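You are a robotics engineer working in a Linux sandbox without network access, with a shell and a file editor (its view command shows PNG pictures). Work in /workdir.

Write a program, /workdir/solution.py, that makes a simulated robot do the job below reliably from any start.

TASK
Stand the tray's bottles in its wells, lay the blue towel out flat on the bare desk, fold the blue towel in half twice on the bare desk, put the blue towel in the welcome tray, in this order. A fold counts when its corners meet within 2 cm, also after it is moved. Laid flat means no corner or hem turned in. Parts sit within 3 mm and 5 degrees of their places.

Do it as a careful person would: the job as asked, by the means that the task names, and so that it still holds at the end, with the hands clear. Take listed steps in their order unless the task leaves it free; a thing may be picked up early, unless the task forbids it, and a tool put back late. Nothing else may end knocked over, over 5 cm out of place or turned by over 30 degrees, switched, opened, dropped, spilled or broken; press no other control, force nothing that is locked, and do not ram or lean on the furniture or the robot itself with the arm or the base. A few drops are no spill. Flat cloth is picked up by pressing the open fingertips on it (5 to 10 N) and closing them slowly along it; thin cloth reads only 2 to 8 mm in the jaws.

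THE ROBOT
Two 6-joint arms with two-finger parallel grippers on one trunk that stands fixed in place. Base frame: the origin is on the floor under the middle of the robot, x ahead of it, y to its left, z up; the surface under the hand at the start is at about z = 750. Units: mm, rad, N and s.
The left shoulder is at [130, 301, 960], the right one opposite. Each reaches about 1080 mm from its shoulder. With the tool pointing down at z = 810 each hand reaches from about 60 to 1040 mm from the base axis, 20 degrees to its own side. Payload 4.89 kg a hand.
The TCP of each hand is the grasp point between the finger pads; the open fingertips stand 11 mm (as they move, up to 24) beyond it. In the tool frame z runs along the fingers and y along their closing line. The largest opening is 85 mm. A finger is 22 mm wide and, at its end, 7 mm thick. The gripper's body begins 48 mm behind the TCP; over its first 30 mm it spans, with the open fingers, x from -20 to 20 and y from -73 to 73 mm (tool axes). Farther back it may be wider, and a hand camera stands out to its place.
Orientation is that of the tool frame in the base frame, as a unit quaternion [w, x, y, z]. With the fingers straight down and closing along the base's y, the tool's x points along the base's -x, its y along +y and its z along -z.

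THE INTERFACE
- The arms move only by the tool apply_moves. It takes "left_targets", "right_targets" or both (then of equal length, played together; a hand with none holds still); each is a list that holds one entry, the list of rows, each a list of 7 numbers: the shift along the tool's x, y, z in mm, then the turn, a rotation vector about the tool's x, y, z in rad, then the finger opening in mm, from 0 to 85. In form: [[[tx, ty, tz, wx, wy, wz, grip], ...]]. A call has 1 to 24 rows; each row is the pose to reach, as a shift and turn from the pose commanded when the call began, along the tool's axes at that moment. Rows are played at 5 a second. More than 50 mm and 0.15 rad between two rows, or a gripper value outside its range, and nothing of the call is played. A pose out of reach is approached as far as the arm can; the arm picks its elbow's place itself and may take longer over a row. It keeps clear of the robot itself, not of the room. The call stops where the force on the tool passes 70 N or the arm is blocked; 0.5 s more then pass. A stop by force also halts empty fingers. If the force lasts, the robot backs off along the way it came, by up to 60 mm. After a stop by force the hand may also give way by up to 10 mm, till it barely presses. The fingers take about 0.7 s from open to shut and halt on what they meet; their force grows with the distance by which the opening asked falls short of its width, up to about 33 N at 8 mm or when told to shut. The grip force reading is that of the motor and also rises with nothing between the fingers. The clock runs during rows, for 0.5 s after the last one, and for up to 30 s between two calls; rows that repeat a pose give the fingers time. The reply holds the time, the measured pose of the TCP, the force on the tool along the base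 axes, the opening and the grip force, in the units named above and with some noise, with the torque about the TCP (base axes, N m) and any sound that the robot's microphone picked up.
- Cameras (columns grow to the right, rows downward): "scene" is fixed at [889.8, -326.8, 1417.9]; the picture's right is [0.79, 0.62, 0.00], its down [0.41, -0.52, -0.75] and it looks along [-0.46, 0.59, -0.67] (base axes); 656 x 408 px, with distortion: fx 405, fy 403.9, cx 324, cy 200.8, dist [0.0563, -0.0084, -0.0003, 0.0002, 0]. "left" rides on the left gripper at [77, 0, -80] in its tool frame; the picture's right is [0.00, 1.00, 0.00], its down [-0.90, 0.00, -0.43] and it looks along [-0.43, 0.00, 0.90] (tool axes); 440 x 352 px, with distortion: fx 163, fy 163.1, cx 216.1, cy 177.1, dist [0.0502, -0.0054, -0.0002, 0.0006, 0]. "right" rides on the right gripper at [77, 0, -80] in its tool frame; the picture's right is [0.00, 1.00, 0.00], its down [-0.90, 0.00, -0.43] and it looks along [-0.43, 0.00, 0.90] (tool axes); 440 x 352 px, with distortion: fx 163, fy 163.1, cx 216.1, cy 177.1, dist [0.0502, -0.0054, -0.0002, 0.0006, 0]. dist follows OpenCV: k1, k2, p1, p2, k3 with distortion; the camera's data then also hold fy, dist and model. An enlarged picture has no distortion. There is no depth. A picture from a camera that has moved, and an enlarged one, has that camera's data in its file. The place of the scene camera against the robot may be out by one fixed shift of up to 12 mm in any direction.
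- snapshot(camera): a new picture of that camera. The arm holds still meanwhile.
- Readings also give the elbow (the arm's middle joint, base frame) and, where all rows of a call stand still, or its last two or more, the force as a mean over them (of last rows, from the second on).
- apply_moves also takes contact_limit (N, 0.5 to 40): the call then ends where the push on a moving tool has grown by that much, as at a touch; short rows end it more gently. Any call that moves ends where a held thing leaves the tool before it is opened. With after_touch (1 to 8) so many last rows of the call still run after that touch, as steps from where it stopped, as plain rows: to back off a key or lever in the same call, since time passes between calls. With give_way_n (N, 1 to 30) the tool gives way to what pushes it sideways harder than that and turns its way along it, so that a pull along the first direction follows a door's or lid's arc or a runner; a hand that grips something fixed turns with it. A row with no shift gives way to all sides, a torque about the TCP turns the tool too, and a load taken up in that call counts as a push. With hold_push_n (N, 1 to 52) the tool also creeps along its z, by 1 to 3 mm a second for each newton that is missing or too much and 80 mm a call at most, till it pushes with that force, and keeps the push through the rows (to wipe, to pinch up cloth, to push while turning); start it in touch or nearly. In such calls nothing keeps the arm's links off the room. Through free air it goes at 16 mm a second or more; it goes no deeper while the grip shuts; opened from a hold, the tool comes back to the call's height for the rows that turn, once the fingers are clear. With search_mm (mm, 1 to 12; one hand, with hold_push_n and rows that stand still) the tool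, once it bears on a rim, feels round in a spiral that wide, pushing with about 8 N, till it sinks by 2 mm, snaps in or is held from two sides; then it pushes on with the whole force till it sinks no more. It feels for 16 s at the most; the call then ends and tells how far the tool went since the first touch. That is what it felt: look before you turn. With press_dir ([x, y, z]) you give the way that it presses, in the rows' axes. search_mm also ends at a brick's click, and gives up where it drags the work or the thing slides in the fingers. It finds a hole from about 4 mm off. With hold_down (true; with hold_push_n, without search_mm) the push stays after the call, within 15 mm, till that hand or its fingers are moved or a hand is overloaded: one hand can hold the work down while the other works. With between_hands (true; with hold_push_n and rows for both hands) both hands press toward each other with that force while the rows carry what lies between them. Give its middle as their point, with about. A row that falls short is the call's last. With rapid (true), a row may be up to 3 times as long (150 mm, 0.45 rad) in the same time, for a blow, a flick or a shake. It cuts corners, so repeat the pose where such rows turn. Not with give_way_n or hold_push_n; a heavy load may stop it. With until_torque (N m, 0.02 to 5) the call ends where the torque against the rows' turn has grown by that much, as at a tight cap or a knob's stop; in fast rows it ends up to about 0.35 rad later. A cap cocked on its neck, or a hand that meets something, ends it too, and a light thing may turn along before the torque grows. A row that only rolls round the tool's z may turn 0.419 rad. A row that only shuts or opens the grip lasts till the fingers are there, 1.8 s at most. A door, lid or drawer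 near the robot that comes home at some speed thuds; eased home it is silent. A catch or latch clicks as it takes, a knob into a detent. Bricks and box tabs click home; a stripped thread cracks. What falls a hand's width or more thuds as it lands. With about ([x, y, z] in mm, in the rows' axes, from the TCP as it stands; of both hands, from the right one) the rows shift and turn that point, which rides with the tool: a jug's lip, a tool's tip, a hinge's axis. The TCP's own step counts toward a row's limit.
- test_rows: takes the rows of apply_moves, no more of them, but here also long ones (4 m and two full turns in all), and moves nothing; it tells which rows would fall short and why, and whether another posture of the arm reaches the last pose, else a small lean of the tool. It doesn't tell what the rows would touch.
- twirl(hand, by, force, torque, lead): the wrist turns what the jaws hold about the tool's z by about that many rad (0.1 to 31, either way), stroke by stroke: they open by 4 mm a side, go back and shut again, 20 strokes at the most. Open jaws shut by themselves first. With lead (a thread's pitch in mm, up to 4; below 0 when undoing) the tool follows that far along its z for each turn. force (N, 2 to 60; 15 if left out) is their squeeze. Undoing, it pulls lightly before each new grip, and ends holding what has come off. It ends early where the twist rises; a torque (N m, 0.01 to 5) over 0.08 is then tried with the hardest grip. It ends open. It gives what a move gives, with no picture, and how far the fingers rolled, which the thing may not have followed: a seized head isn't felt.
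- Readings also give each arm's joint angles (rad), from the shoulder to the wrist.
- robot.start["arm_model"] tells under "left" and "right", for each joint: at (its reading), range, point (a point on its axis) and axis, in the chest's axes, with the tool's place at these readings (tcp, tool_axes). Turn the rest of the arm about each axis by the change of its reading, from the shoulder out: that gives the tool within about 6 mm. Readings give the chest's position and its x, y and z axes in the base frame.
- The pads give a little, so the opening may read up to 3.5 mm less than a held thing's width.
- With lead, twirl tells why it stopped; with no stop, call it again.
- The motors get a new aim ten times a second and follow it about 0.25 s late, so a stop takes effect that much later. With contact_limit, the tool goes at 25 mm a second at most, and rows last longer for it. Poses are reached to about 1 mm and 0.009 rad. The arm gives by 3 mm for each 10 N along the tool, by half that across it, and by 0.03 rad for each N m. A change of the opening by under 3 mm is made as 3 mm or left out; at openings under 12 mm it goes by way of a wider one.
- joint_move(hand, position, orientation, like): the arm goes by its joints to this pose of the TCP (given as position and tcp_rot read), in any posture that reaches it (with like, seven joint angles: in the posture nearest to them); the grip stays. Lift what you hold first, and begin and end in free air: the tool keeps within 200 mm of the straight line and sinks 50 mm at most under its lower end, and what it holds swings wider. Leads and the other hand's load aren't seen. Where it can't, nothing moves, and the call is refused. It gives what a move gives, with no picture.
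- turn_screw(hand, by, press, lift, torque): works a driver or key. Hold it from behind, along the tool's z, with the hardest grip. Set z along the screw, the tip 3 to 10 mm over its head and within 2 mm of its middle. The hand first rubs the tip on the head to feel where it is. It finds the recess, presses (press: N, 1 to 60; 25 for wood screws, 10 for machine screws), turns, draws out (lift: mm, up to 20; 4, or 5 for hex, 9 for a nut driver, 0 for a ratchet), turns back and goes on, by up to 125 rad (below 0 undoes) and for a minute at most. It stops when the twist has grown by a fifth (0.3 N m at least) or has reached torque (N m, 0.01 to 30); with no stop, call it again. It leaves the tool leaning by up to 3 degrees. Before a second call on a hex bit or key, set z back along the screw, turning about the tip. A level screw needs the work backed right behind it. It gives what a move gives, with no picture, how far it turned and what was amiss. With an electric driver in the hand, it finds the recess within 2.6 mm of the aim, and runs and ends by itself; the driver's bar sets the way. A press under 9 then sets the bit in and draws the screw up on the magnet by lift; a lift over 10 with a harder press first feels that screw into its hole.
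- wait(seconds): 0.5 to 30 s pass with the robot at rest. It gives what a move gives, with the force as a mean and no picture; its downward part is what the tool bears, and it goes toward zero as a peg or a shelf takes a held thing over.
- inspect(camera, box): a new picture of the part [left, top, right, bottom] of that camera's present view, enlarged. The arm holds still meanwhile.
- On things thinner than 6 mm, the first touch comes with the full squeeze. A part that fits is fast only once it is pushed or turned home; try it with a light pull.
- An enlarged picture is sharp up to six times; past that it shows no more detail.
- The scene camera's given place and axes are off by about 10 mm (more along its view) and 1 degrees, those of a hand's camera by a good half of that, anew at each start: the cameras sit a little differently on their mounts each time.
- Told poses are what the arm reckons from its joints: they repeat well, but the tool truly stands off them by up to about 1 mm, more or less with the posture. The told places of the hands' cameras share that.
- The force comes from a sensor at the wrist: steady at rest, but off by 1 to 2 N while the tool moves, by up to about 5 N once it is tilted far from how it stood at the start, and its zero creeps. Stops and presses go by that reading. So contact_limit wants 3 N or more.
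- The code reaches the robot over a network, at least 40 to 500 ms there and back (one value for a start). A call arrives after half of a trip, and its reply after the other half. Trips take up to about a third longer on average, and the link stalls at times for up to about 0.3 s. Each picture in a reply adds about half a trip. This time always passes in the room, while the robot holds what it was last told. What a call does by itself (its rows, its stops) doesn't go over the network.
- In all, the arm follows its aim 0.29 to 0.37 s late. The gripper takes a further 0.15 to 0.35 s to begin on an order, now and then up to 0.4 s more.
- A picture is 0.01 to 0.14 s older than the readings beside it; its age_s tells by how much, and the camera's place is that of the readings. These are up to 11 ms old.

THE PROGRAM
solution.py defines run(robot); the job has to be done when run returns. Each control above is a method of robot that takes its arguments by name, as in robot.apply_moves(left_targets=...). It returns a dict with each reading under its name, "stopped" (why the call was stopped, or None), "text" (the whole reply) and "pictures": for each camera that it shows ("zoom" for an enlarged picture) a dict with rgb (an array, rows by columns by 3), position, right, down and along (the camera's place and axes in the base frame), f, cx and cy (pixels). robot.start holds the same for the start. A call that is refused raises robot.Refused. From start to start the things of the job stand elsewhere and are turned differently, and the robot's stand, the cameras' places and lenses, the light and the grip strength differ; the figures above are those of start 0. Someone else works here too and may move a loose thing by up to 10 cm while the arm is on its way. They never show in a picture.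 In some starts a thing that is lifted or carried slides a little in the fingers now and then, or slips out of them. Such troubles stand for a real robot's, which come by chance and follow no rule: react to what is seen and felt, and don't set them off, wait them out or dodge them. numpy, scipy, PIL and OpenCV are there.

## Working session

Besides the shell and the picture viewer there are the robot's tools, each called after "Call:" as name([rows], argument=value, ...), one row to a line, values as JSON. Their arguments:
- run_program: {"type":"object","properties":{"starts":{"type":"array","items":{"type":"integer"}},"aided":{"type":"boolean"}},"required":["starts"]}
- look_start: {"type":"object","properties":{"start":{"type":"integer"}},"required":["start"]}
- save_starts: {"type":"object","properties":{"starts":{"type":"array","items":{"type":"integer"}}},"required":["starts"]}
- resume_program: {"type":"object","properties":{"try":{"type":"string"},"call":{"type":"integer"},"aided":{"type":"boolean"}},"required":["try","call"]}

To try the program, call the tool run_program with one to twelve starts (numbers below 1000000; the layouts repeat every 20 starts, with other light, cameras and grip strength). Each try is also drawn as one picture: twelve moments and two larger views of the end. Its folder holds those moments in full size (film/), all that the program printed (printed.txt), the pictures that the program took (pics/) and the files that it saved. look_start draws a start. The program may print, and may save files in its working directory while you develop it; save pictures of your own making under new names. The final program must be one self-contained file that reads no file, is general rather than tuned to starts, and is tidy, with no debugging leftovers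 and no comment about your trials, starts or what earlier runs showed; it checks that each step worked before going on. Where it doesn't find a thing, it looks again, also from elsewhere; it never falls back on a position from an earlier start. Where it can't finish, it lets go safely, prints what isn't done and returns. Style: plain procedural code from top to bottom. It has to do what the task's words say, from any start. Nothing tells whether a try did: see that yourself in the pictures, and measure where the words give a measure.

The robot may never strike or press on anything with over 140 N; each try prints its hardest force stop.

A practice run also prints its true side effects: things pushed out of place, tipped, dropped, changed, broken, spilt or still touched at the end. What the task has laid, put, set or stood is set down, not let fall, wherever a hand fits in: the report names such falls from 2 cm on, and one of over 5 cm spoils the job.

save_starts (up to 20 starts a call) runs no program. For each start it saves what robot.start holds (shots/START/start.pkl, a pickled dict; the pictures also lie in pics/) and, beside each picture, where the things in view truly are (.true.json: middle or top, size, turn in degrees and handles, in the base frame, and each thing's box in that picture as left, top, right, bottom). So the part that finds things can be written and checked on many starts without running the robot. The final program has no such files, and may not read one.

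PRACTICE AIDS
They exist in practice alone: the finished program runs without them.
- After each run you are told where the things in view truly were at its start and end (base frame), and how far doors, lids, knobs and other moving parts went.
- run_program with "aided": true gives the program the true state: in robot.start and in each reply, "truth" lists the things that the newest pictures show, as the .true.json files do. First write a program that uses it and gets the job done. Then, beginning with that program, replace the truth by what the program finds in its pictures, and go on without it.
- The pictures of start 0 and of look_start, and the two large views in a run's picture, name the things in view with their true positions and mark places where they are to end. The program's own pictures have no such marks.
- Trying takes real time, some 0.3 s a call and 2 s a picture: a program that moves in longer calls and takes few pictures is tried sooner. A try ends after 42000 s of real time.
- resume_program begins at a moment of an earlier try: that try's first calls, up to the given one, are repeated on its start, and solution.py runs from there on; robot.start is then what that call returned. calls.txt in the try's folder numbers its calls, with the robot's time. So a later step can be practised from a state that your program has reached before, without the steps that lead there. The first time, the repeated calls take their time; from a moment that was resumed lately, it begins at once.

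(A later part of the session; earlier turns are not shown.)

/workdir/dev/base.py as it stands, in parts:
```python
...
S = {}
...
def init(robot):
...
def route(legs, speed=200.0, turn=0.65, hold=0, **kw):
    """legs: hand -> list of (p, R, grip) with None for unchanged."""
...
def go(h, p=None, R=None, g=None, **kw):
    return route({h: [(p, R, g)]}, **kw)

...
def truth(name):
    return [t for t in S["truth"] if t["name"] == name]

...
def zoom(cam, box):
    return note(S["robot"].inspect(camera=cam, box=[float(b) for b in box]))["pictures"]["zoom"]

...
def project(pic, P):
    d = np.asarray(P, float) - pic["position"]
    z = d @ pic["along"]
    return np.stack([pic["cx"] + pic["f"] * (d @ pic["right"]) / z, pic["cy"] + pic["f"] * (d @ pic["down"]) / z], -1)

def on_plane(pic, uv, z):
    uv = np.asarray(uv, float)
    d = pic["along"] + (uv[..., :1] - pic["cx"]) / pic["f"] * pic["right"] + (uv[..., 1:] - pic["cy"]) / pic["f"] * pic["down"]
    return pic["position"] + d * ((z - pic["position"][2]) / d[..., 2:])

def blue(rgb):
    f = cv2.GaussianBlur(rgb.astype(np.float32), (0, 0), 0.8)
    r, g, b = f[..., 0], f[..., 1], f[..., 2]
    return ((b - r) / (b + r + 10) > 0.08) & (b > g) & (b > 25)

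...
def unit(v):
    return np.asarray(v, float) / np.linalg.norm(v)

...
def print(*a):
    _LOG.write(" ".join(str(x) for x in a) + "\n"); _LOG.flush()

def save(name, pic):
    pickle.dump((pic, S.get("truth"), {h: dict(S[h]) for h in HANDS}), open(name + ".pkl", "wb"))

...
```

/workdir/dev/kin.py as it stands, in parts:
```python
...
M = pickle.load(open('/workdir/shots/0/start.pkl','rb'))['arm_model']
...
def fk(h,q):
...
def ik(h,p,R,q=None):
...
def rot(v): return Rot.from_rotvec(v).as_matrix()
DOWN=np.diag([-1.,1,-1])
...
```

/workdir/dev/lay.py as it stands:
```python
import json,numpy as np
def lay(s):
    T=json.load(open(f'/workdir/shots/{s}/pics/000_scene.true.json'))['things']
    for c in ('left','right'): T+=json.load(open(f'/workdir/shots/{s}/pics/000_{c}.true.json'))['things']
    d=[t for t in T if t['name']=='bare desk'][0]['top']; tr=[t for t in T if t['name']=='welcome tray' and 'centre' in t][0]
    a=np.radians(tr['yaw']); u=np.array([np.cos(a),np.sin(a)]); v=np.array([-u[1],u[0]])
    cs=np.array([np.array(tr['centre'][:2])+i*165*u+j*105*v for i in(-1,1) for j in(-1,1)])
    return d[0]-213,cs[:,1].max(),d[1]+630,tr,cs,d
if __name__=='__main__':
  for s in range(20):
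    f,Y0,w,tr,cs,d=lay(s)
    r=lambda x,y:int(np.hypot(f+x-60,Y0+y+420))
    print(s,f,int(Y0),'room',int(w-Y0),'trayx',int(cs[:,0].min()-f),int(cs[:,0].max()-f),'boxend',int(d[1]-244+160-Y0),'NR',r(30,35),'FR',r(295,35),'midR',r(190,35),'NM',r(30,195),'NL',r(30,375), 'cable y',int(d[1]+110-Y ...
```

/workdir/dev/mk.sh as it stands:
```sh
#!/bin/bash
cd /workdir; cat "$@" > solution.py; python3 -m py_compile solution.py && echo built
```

View /workdir/view/a.png

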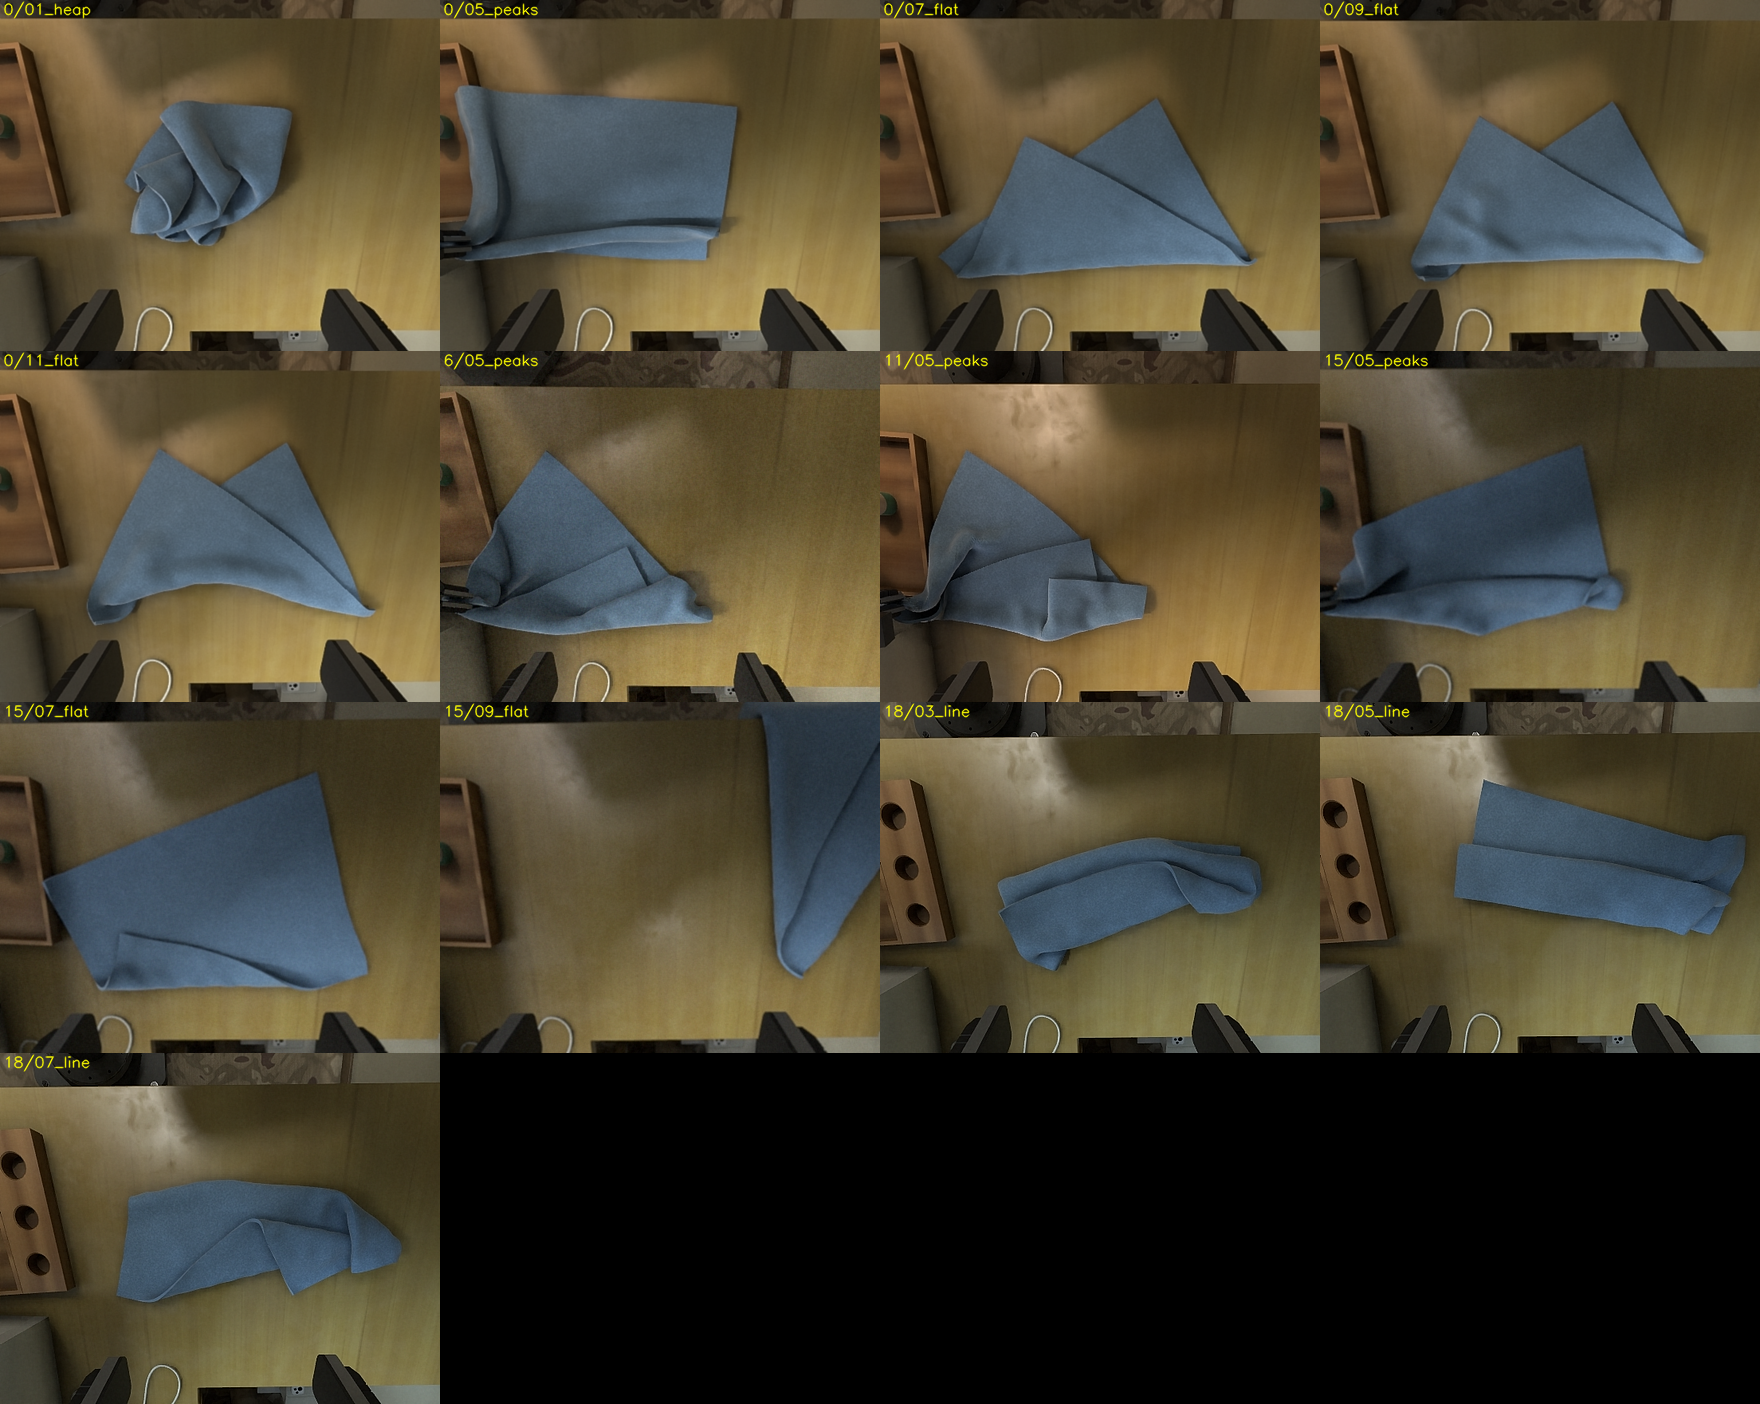

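```bash
cd /workdir && tail -8 runs/008_start1/calls.txt | cut -c1-400; grep laid runs/008_start6/log.txt | cut -c1-200; head -30 runs/008_start3/calls.txt | cut -c1-120; grep -n "inspect" runs/008_start3/calls.txt | cut -c1-60 | tail -5;  grep -n "inspect" runs/008_start8/calls.txt | cut -c1-60 | tail -5; python3 -c "
import pickle;m=pickle.load(open('shots/0/start.pkl','rb'))['arm_model'];print(m['left']['range'],m['left']['at'])"
```

```text
17 38.5 s apply_moves
18 40.0 s apply_moves
19 44.4 s apply_moves
20 45.3 s apply_moves
21 47.6 s apply_moves
22 48.6 s apply_moves
23 51.1 s apply_moves
24 52.6 s apply_moves
[laid] t=68.0  |l [250, 339, 850] o=4.4 F=[ 0.3 -2.   0.1] |r [250, -29, 850] o=6.3 F=[ 0.6  2.6 -1.3]
[laid] t=125.4  |l [305, 442, 790] o=4.1 F=[-0.2 -0.3  0.7] |r [290, 43, 795] o=0.0 F=[ 1.6  0.5 -0.5]
1 1.3 s apply_moves
2 3.6 s apply_moves
3 3.6 s inspect
4 7.0 s apply_moves
5 8.2 s apply_moves
6 13.2 s apply_moves
7 14.1 s apply_moves
8 19.6 s apply_moves
9 20.4 s apply_moves
10 20.5 s inspect
11 22.0 s apply_moves
12 22.1 s inspect
13 24.4 s apply_moves
14 28.6 s apply_moves
15 30.5 s apply_moves
16 34.2 s apply_moves
17 34.2 s inspect
18 36.7 s apply_moves
19 38.3 s apply_moves
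20 46.9 s apply_moves
21 47.7 s apply_moves
22 53.2 s apply_moves
23 54.2 s apply_moves
24 54.3 s inspect
25 55.8 s apply_moves
26 55.8 s inspect
27 58.3 s apply_moves
28 62.8 s apply_moves
29 64.8 s apply_moves
30 68.6 s apply_moves
72:72 165.5 s inspect
93:93 220.4 s inspect
113:113 280.6 s inspect
129:129 319.1 s inspect
141:141 346.0 s inspect
31:31 73.7 s inspect
48:48 121.3 s inspect
67:67 168.9 s inspect
83:83 202.7 s inspect
95:95 228.7 s inspect
[[-2.96706, 2.96706], [-1.65806, 1.95477], [0.0, 0.0], [0.03491, 2.86234], [-1.15192, 4.76475], [-2.96706, 2.96706], [-3.05433, 3.05433]] [-0.53337, -0.28815, 0.0, 1.95267, 1.66487, 1.57062, -0.53372]
```

View /workdir/runs/008_start1/film.png

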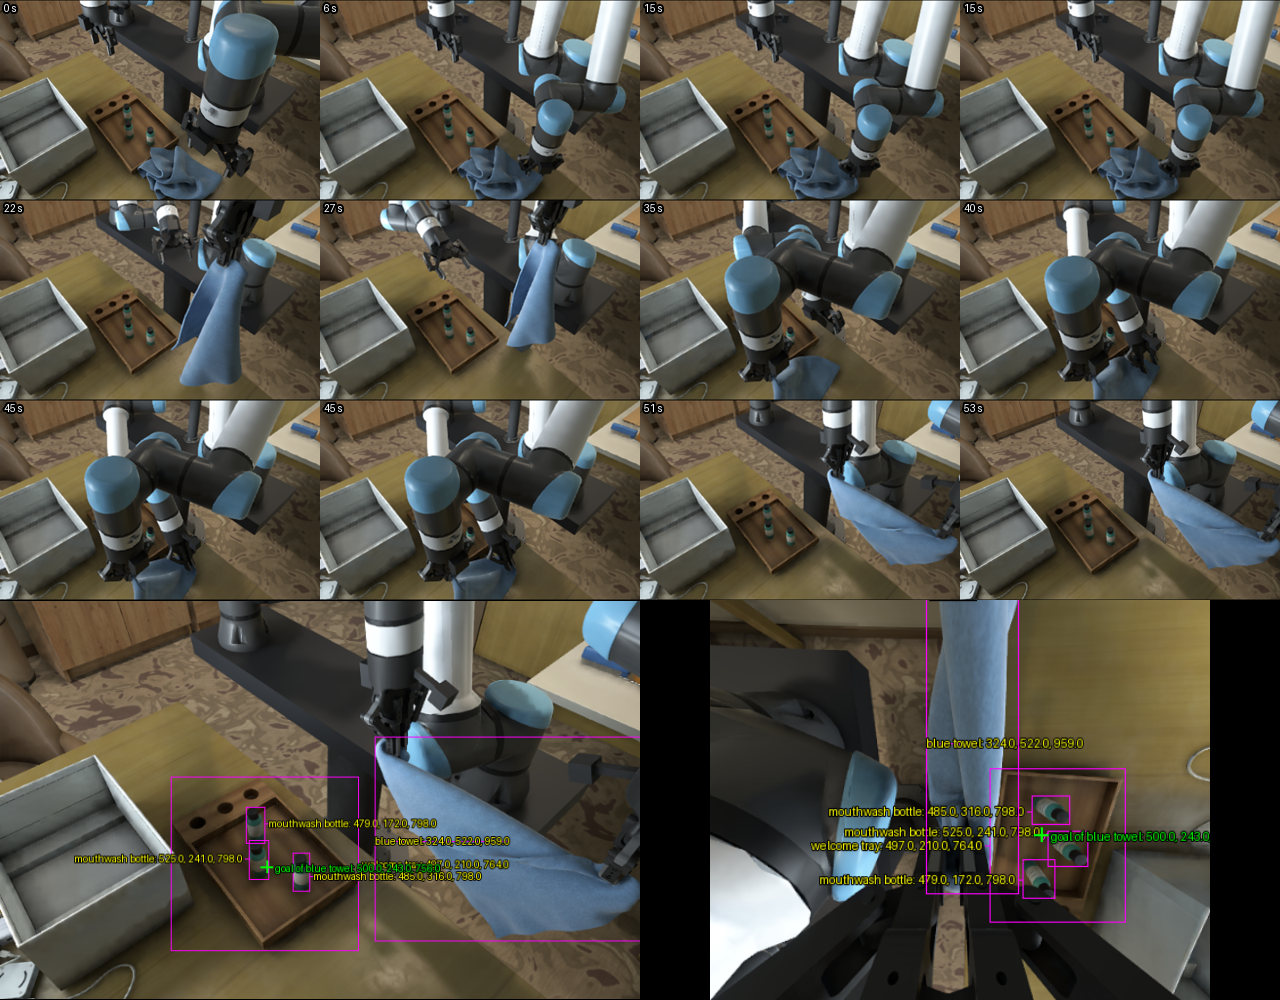

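```bash
cd /workdir && cat > /tmp/k.py <<'EOF'
import sys; sys.path.insert(0,'dev')
from kin import *
np.set_printoptions(precision=2,suppress=True)
def down(yaw=0,pitch=0): return rot([0,0,yaw])@rot([0,pitch,0])@DOWN
for p in ([307,681,1040],[307,780,1040],[307,840,1040],[307,800,835],[307,480,835],[600,800,790],[380,140,780]):
    for yaw in (0,0.8,1.57,-0.8,-1.57):
        q,e,er=ik('left',np.array(p,float),down(yaw)); print(p,yaw,q,round(e),round(er,2))
print(fk('left',ik('left',np.array([307,681,1040.]),down(1.57))[0])[2])
print(M['right']['range'],M['right']['at'])
for yaw in (0,1.57,-1.57,-2.3):
    q,e,er=ik('right',np.array([530,350,780.]),down(yaw)); print(yaw,q,round(e),round(er,2))
print(fk('right',q)[2])
EOF
python3 /tmp/k.py
```

```text
[307, 681, 1040] 0 [-1.2  -0.36  2.13  1.76  1.57 -1.2 ] 0 0.0
[307, 681, 1040] 0.8 [-1.2  -0.36  2.13  1.76  1.57 -0.4 ] 0 0.0
[307, 681, 1040] 1.57 [-1.2  -0.36  2.13  1.76  1.57  0.37] 0 0.0
[307, 681, 1040] -0.8 [-1.2  -0.36  2.13  1.76  1.57 -1.99] 0 0.0
[307, 681, 1040] -1.57 [-1.2  -0.36  2.13  1.76  1.57 -2.76] 0 0.0
[307, 780, 1040] 0 [-1.28 -0.15  1.97  1.82  1.57 -1.28] 0 0.0
[307, 780, 1040] 0.8 [-1.28 -0.15  1.97  1.82  1.57 -0.48] 0 0.0
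[307, 780, 1040] 1.57 [-1.28 -0.15  1.97  1.82  1.57  0.29] 0 0.0
[307, 780, 1040] -0.8 [-1.28 -0.15  1.97  1.82  1.57 -2.08] 0 0.0
[307, 780, 1040] -1.57 [-1.28 -0.15  1.97  1.82  1.57 -2.85] 0 0.0
[307, 840, 1040] 0 [-1.32 -0.02  1.86  1.84  1.57 -1.32] 0 0.0
[307, 840, 1040] 0.8 [-1.32 -0.02  1.86  1.84  1.57 -0.52] 0 0.0
[307, 840, 1040] 1.57 [-1.32 -0.02  1.86  1.84  1.57  0.25] 0 0.0
[307, 840, 1040] -0.8 [-1.32 -0.02  1.86  1.84  1.57 -2.12] 0 0.0
[307, 840, 1040] -1.57 [-1.32 -0.02  1.86  1.84  1.57 -2.89] 0 0.0
[307, 800, 835] 0 [-1.29  0.19  2.25  2.44  1.57 -1.29] 0 0.0
[307, 800, 835] 0.8 [-1.29  0.19  2.25  2.44  1.57 -0.49] 0 0.0
[307, 800, 835] 1.57 [-1.29  0.19  2.25  2.44  1.57  0.28] 0 0.0
[307, 800, 835] -0.8 [-1.29  0.19  2.25  2.44  1.57 -2.09] 0 0.0
[307, 800, 835] -1.57 [-1.29  0.19  2.25  2.44  1.57 -2.86] 0 0.0
[307, 480, 835] 0 [-0.79 -0.39  2.74  2.35  1.57 -0.79] 0 0.0
[307, 480, 835] 0.8 [-0.79 -0.39  2.74  2.35  1.57  0.01] 0 0.0
[307, 480, 835] 1.57 [-0.79 -0.39  2.74  2.35  1.57  0.78] 0 0.0
[307, 480, 835] -0.8 [-0.79 -0.39  2.74  2.35  1.57 -1.59] 0 0.0
[307, 480, 835] -1.57 [-0.79 -0.39  2.74  2.35  1.57 -2.36] 0 0.0
[600, 800, 790] 0 [-0.82  0.65  1.66  2.31  1.57 -0.82] 0 0.0
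[600, 800, 790] 0.8 [-0.82  0.65  1.66  2.31  1.57 -0.02] 0 0.0
[600, 800, 790] 1.57 [-0.82  0.65  1.66  2.31  1.57  0.75] 0 0.0
[600, 800, 790] -0.8 [-0.82  0.65  1.66  2.31  1.57 -1.62] 0 0.0
[600, 800, 790] -1.57 [-0.82  0.65  1.66  2.31  1.57 -2.39] 0 0.0
[380, 140, 780] 0 [0.4  0.28 2.37 2.65 1.57 0.4 ] 0 0.0
[380, 140, 780] 0.8 [0.4  0.28 2.37 2.65 1.57 1.2 ] 0 0.0
[380, 140, 780] 1.57 [0.4  0.28 2.37 2.65 1.57 1.97] 0 0.0
[380, 140, 780] -0.8 [ 0.4   0.28  2.37  2.65  1.57 -0.4 ] 0 0.0
[380, 140, 780] -1.57 [ 0.4   0.28  2.37  2.65  1.57 -1.17] 0 0.0
[[  60.    420.    960.  ]
 [ 188.39  369.43  960.  ]
 [  11.    276.66 1357.15]
 [ 152.17  634.6  1282.13]
 [ 270.22  588.02 1282.13]
 [ 306.98  681.04 1182.1 ]]
[[-2.96706, 2.96706], [-1.65806, 1.95477], [0.0, 0.0], [0.03491, 2.86234], [-1.15192, 4.76475], [-2.96706, 2.96706], [-3.05433, 3.05433]] [0.48206, 0.35605, 0.0, 1.3816, 1.73992, 1.56957, 0.48293]
0 [0.87 1.27 0.47 1.74 1.57 0.87] 0 0.0
1.57 [ 0.87  1.27  0.47  1.74  1.57 -0.7 ] 0 0.0
-1.57 [0.87 1.27 0.47 1.74 1.57 2.44] 0 0.0
-2.3 [0.87 1.27 0.47 1.74 1.57 3.05] 0 0.12
[[  60.   -420.    960.  ]
 [ -45.83 -331.39  960.  ]
 [ 315.05 -104.57 1086.94]
 [ 563.24  191.81 1022.02]
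 [ 465.86  273.31 1022.02]
 [ 530.01  349.99  922.  ]]
```

```bash
cd /workdir && cat > dev/hem.py <<'EOF'
import sys,pickle,glob,numpy as np,cv2
sys.path.insert(0,'/workdir/dev')
import os; os.chdir('/tmp')
from base import *
os.chdir('/workdir')
import builtins; print=builtins.print
from scipy.ndimage import map_coordinates, gaussian_filter1d

def blueness(rgb):
    f = cv2.GaussianBlur(rgb.astype(np.float32), (0, 0), 0.7)
    return (f[..., 2] - f[..., 0]) / (f[..., 2] + f[..., 0] + 10)

def outline2(pic, z=754):
    m = blue(pic["rgb"]).astype(np.uint8)
    big = cv2.resize(blueness(pic["rgb"]), None, fx=3, fy=3, interpolation=cv2.INTER_LINEAR)
    near = cv2.resize(cv2.dilate(m, np.ones((5, 5))), None, fx=3, fy=3, interpolation=cv2.INTER_NEAREST)
    cs, _ = cv2.findContours(((big > 0.03) & (near > 0)).astype(np.uint8), cv2.RETR_EXTERNAL, cv2.CHAIN_APPROX_NONE)
    P = on_plane(pic, (max(cs, key=cv2.contourArea)[:, 0] - 1) / 3, z)[:, :2]
    if cv2.contourArea(P.astype(np.float32), True) < 0:
        P = P[::-1]
    P = gaussian_filter1d(P, 2, axis=0, mode="wrap")
    s = np.r_[0, np.cumsum(np.linalg.norm(np.diff(P, axis=0), axis=1))]
    t = np.arange(0, s[-1], 2.0)
    return np.c_[np.interp(t, s, P[:, 0]), np.interp(t, s, P[:, 1])]

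def line(Q):
    c = Q.mean(0)
    d = np.linalg.svd(Q - c, full_matrices=False)[2][0]
    d *= np.sign(d @ (Q[-1] - Q[0]))
    return c, d, np.abs((Q - c) @ [-d[1], d[0]]).max()

def find_corners(P):
    n = len(P)
    a, b = P - np.roll(P, 8, 0), np.roll(P, -8, 0) - P
    turn = np.arctan2(a[:, 0] * b[:, 1] - a[:, 1] * b[:, 0], (a * b).sum(1))
    out = []
    for i in range(n):
        if turn[i] < 0.8 or turn[i] < turn[np.arange(i - 8, i + 9) % n].max():
            continue
        c1, d1, e1 = line(P[np.arange(i - 22, i - 2) % n]); c2, d2, e2 = line(P[np.arange(i + 3, i + 23) % n])
        ang = 180 - np.degrees(np.arctan2(d1[0] * d2[1] - d1[1] * d2[0], d1 @ d2))
        t = np.linalg.lstsq(np.c_[d1, -d2], c2 - c1, rcond=None)[0]
        K = c1 + t[0] * d1
        out.append(dict(i=i, p=K, ang=ang, err=max(e1, e2), blunt=np.linalg.norm(P - K, axis=1).min(), d=(-d1, d2)))
    return out

def profile(pic, P, idx):
    n = len(P)
    t = P[(idx + 2) % n] - P[(idx - 2) % n]; t /= np.linalg.norm(t, axis=1)[:, None]
    nin = np.c_[-t[:, 1], t[:, 0]]
    g = pic["rgb"].astype(np.float32).sum(2)
    out = []
    for o in (-14, -7, -3, 3, 6, 12, 20):
        uv = project(pic, np.c_[P[idx % n] + o * nin, np.full(len(idx), 754)])
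        out.append(np.median(map_coordinates(g, uv.T[::-1], order=1, mode="nearest")))
    out = np.array(out)
    return np.r_[out[1:3] / out[0], out[3:6] / out[6]]

if __name__ == '__main__':
    np.set_printoptions(precision=2, suppress=True, linewidth=200)
    rows = []
    for f in sorted(glob.glob('runs/008_start*/*.pkl')):
        if not any(k in f for k in ('heap', 'line', 'peaks', 'flat', 'half', 'quarter')): continue
        pic, T, _ = pickle.load(open(f, 'rb'))
        oc = np.array([t for t in T if t['name'] == 'blue towel'][0]['own_corners'])
        P = outline2(pic)
        for c in find_corners(P):
            d = np.linalg.norm(oc[:, :2] - c['p'], axis=1)
            if abs(c['ang'] - 90) < 25 and c['err'] < 2.5:
                rows.append((d.min(), f[14:-4], c['ang'], c['err'], c['blunt'], oc[d.argmin(), 2], profile(pic, P, np.arange(c['i'] - 25, c['i'] - 5)), profile(pic, P, np.arange(c['i'] + 5, c['i'] + 25))))
    for r in sorted(rows, key=lambda r: r[0]):
        print(f"{r[0]:.0f} {r[1]} ang {r[2]:.0f} err {r[3]:.1f} blunt {r[4]:.1f} z {r[5]:.0f}", r[6][[1,2,3]], r[7][[1,2,3]])
EOF
python3 dev/hem.py > /tmp/o.txt; wc -l /tmp/o.txt; awk 'NR%2==0' /tmp/o.txt | head -70
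```

```text
120 /tmp/o.txt
1 3/03_line ang 91 err 0.2 blunt 2.2 z 753 [0.85 1.08 1.08] [0.86 0.99 0.98]
2 3/05_line ang 101 err 0.8 blunt 1.3 z 753 [0.99 0.98 0.99] [0.87 1.04 1.03]
3 8/12_half ang 96 err 2.0 blunt 2.8 z 753 [1.01 1.   1.  ] [0.77 0.96 0.96]
3 4/09_flat ang 96 err 1.5 blunt 2.9 z 753 [0.48 0.8  1.01] [1.05 1.02 1.02]
3 8/09_flat ang 83 err 0.8 blunt 3.6 z 753 [0.95 0.98 0.98] [0.81 1.09 1.07]
3 18/05_line ang 91 err 0.2 blunt 1.4 z 761 [1.27 0.91 0.94] [1.01 1.02 1.02]
3 8/09_flat ang 89 err 0.3 blunt 1.8 z 753 [0.8  0.92 0.94] [0.92 0.99 0.98]
4 18/11_peaks ang 93 err 0.2 blunt 1.4 z 760 [0.85 0.98 0.99] [0.97 1.02 1.02]
4 3/11_peaks ang 95 err 1.0 blunt 2.8 z 753 [0.69 0.94 0.93] [0.85 0.95 0.96]
4 3/05_line ang 94 err 0.3 blunt 1.7 z 758 [0.84 0.97 0.98] [0.93 1.03 1.03]
4 3/13_flat ang 90 err 0.5 blunt 2.4 z 758 [0.85 1.06 1.05] [0.87 0.97 0.99]
4 11/07_flat ang 96 err 0.2 blunt 1.6 z 753 [0.74 1.   0.99] [0.7  0.96 0.96]
5 3/15_flat ang 91 err 0.5 blunt 0.9 z 754 [0.88 1.02 1.03] [0.96 1.03 1.  ]
5 3/18_half ang 91 err 0.4 blunt 2.4 z 753 [1.01 0.96 1.01] [0.78 0.95 0.92]
5 11/05_peaks ang 91 err 0.2 blunt 1.1 z 754 [0.82 1.05 1.03] [0.88 1.   0.99]
6 3/13_flat ang 89 err 0.3 blunt 2.3 z 753 [0.85 1.04 1.03] [1.02 1.03 1.02]
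6 8/09_flat ang 92 err 0.9 blunt 0.7 z 758 [0.85 0.95 0.98] [0.79 0.97 0.99]
6 8/12_half ang 88 err 1.0 blunt 2.8 z 765 [0.77 1.13 1.12] [0.67 0.97 0.95]
7 4/07_flat ang 92 err 0.4 blunt 2.1 z 753 [0.9  1.03 1.02] [1.15 0.92 0.94]
8 18/05_line ang 90 err 1.8 blunt 4.9 z 753 [0.8  1.03 1.02] [0.75 0.95 0.94]
8 4/09_flat ang 82 err 1.3 blunt 4.6 z 753 [0.96 0.94 0.95] [0.91 1.11 1.11]
9 0/09_flat ang 91 err 0.2 blunt 1.6 z 757 [0.79 0.99 0.98] [0.91 0.99 0.99]
10 0/05_peaks ang 92 err 0.5 blunt 2.1 z 753 [0.75 1.02 1.01] [0.82 1.   1.  ]
10 4/09_flat ang 93 err 0.5 blunt 2.2 z 753 [0.95 1.05 1.06] [0.74 0.99 0.98]
10 0/07_flat ang 93 err 0.4 blunt 2.4 z 753 [0.74 1.   1.  ] [0.94 0.98 0.99]
11 15/05_peaks ang 88 err 0.3 blunt 2.0 z 753 [0.82 0.97 1.  ] [0.93 1.06 1.05]
11 0/11_flat ang 91 err 0.3 blunt 2.4 z 753 [0.77 0.95 0.95] [0.8  1.02 1.01]
16 4/09_flat ang 102 err 1.2 blunt 2.3 z 742 [0.69 0.98 0.98] [0.93 0.89 0.88]
24 0/05_peaks ang 75 err 2.1 blunt 6.2 z 760 [0.88 1.01 1.02] [1.63 1.25 1.2 ]
25 13/03_line ang 95 err 1.5 blunt 3.9 z 785 [0.76 0.93 0.95] [0.96 1.44 1.3 ]
26 4/01_heap ang 81 err 1.3 blunt 4.7 z 753 [0.75 0.77 0.83] [0.8  1.01 1.  ]
28 3/07_line ang 89 err 0.4 blunt 2.5 z 753 [0.91 1.03 1.01] [0.76 1.02 1.03]
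29 15/07_flat ang 91 err 1.1 blunt 4.4 z 782 [1.   1.04 0.99] [0.23 0.89 0.86]
31 1/01_heap ang 79 err 0.2 blunt 2.3 z 790 [1.01 1.09 1.07] [0.95 1.1  1.08]
34 11/01_heap ang 89 err 0.9 blunt 3.3 z 753 [1.01 0.88 0.93] [0.71 0.92 0.93]
36 0/01_heap ang 79 err 2.4 blunt 3.3 z 753 [0.96 1.16 1.13] [0.85 1.09 1.02]
39 3/07_line ang 110 err 0.8 blunt 2.4 z 764 [0.88 1.11 1.08] [0.88 1.07 1.05]
40 18/13_flat ang 83 err 1.0 blunt 2.3 z 784 [0.86 1.24 1.13] [0.86 0.82 0.97]
43 3/01_heap ang 94 err 0.3 blunt 2.4 z 753 [0.91 0.86 0.91] [1.   1.04 1.04]
45 11/01_heap ang 91 err 1.8 blunt 4.5 z 754 [1.02 1.2  1.14] [0.84 1.07 1.04]
46 3/01_heap ang 93 err 2.5 blunt 4.5 z 753 [0.9  1.17 1.11] [0.79 1.09 1.07]
49 15/01_heap ang 100 err 2.3 blunt 3.7 z 754 [1.02 1.36 1.22] [0.9  1.15 1.11]
52 1/01_heap ang 80 err 1.3 blunt 3.3 z 753 [1.26 1.21 1.1 ] [0.54 1.34 1.09]
53 6/07_flat ang 89 err 1.0 blunt 0.5 z 761 [0.87 1.3  1.24] [0.86 0.94 0.95]
59 8/05_peaks ang 74 err 1.5 blunt 6.0 z 758 [0.83 1.11 1.07] [0.7  0.65 0.65]
61 3/03_line ang 93 err 1.6 blunt 5.1 z 756 [0.93 1.26 1.24] [0.75 1.01 1.03]
70 11/09_flat ang 108 err 0.3 blunt 2.2 z 785 [0.7  0.8  0.88] [0.71 0.96 0.95]
74 8/07_flat ang 108 err 0.8 blunt 2.1 z 760 [0.92 1.09 1.1 ] [0.83 1.26 1.18]
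80 11/09_flat ang 76 err 2.2 blunt 3.8 z 761 [1.   0.95 0.97] [1.11 0.92 0.95]
90 0/01_heap ang 76 err 2.0 blunt 2.1 z 753 [0.85 1.08 1.08] [0.87 0.88 0.9 ]
97 3/18_half ang 83 err 1.2 blunt 2.0 z 772 [0.91 1.14 1.1 ] [0.98 1.02 1.02]
104 3/18_half ang 86 err 0.3 blunt 2.5 z 776 [0.7  0.86 0.85] [0.83 1.   0.93]
109 8/15_quarter ang 107 err 1.3 blunt 1.3 z 765 [0.97 0.77 0.84] [1.08 0.87 0.92]
116 4/12_half ang 90 err 1.0 blunt 3.8 z 765 [0.81 0.96 0.97] [0.66 0.83 0.87]
120 4/15_quarter ang 105 err 2.4 blunt 4.3 z 802 [0.73 0.73 0.79] [0.88 0.44 0.69]
121 3/21_quarter ang 89 err 0.4 blunt 2.7 z 776 [0.69 1.02 1.  ] [0.59 0.67 0.77]
126 4/12_half ang 86 err 1.3 blunt 1.5 z 771 [0.89 1.06 1.07] [0.99 0.98 1.01]
139 8/15_quarter ang 82 err 0.6 blunt 2.5 z 753 [0.88 1.14 1.08] [0.96 1.04 1.05]
139 18/07_line ang 108 err 0.8 blunt 2.0 z 753 [0.86 1.14 1.14] [0.89 0.99 1.  ]
188 3/21_quarter ang 87 err 1.0 blunt 4.4 z 776 [0.79 0.75 0.86] [1.11 1.04 1.04]
```

```bash
cd /workdir && cat > /tmp/w.py <<'EOF'
import sys; sys.path.insert(0,'/workdir/dev')
from hem import *
from lay import lay
ims=[]
for s,f in ((18,'runs/008_start18/03_line.pkl'),(18,'runs/008_start18/01_heap.pkl')):
    pic=pickle.load(open(f,'rb'))[0]; tr=lay(s)[3]
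    a=np.radians(tr['yaw']); u=np.array([np.cos(a),np.sin(a)]); v=np.array([-u[1],u[0]])
    U,V=np.meshgrid(np.arange(60,190,0.25),np.arange(-125,125,0.25))
    X=np.array(tr['centre'][:2])+U[...,None]*u+V[...,None]*v
    uv=project(pic,np.concatenate([X,np.full(U.shape+(1,),778)],-1)).astype(np.float32)
    im=cv2.remap(pic['rgb'][...,::-1].copy(),uv[...,0],uv[...,1],cv2.INTER_CUBIC)
    im=np.clip(im*1.6,0,255).astype(np.uint8)
    for x in range(60,190,10): cv2.line(im,((x-60)*4,0),((x-60)*4,12 if x%50 else 30),(0,255,0),1)
    for y in range(-120,125,10): cv2.line(im,(0,(y+125)*4),(12 if y%50 else 30,(y+125)*4),(0,255,0),1)
    ims.append(im)
cv2.imwrite('view/b.png',cv2.resize(np.hstack(ims),None,fx=0.6,fy=0.6))
EOF
python3 /tmp/w.py
```

```text
(no output)
```

View /workdir/view/b.png

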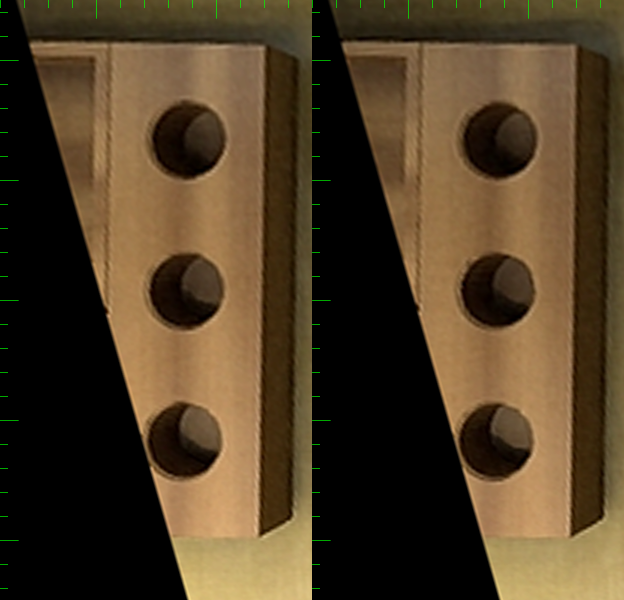

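```bash
cd /workdir && cat > dev/e6.py <<'EOF'

def keep(name, pic):
    S["n"] = S.get("n", 0) + 1
    save(f"{S['n']:02d}_{name}", pic)
    return pic

CAM = np.array([77.0, 0, -80])

def view(h, target, yaw, pitch, dist, name, half=75):
    R = down(yaw, pitch)
    along = R @ np.array([-0.43, 0, 0.903])
    ray = R @ unit([-0.26, 0, 0.966])
    go(h, target - ray * dist - R @ CAM, R, 85, speed=240, hold=1)
    return keep(name, zoom(h, [216 - half, 150 - half * 0.8, 216 + half, 150 + half * 0.8]))

def run(robot):
    init(robot)
    desk = truth("bare desk")[0]["top"]
    tr = [t for t in truth("welcome tray") if "centre" in t][0]
    a = np.radians(tr["yaw"])
    c = np.r_[np.array(tr["centre"][:2]) + 132 * np.array([np.cos(a), np.sin(a)]), 778]
    route({"left": [([560, 560, 1120], down(0, 0.15), 85)], "right": [([590, 30, 1120], down(0, 0.15), 85)]}, hold=1)
    keep("over_r", zoom("right", [65, 5, 375, 253]))
    keep("over_l", zoom("left", [65, 5, 375, 253]))
    for h, sg in (("right", 1), ("left", -1)):
        if h == "left":
            go("right", [430, -480, 1080], down(0))
        for k, (yaw, pitch, dist) in enumerate([(0, 0.26, 350), (-1.4, 0.26, 250), (0, 0.0, 240), (1.4, 0.26, 250), (0, 0.6, 260)]):
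            view(h, c, yaw, pitch, dist, f"cal_{h}{k}")
        if h == "right":
            view(h, np.r_[tr["centre"][:2], 840], 0, 0.26, 280, "bottles", 100)
            b = np.array(truth("mouthwash bottle")[0]["centre"])
            go(h, np.r_[b[:2], 880], down(0), 50, hold=1)
            keep("near", zoom(h, [150, 130, 290, 242]))
EOF
dev/mk.sh dev/base.py dev/e6.py
```

```text
built
```

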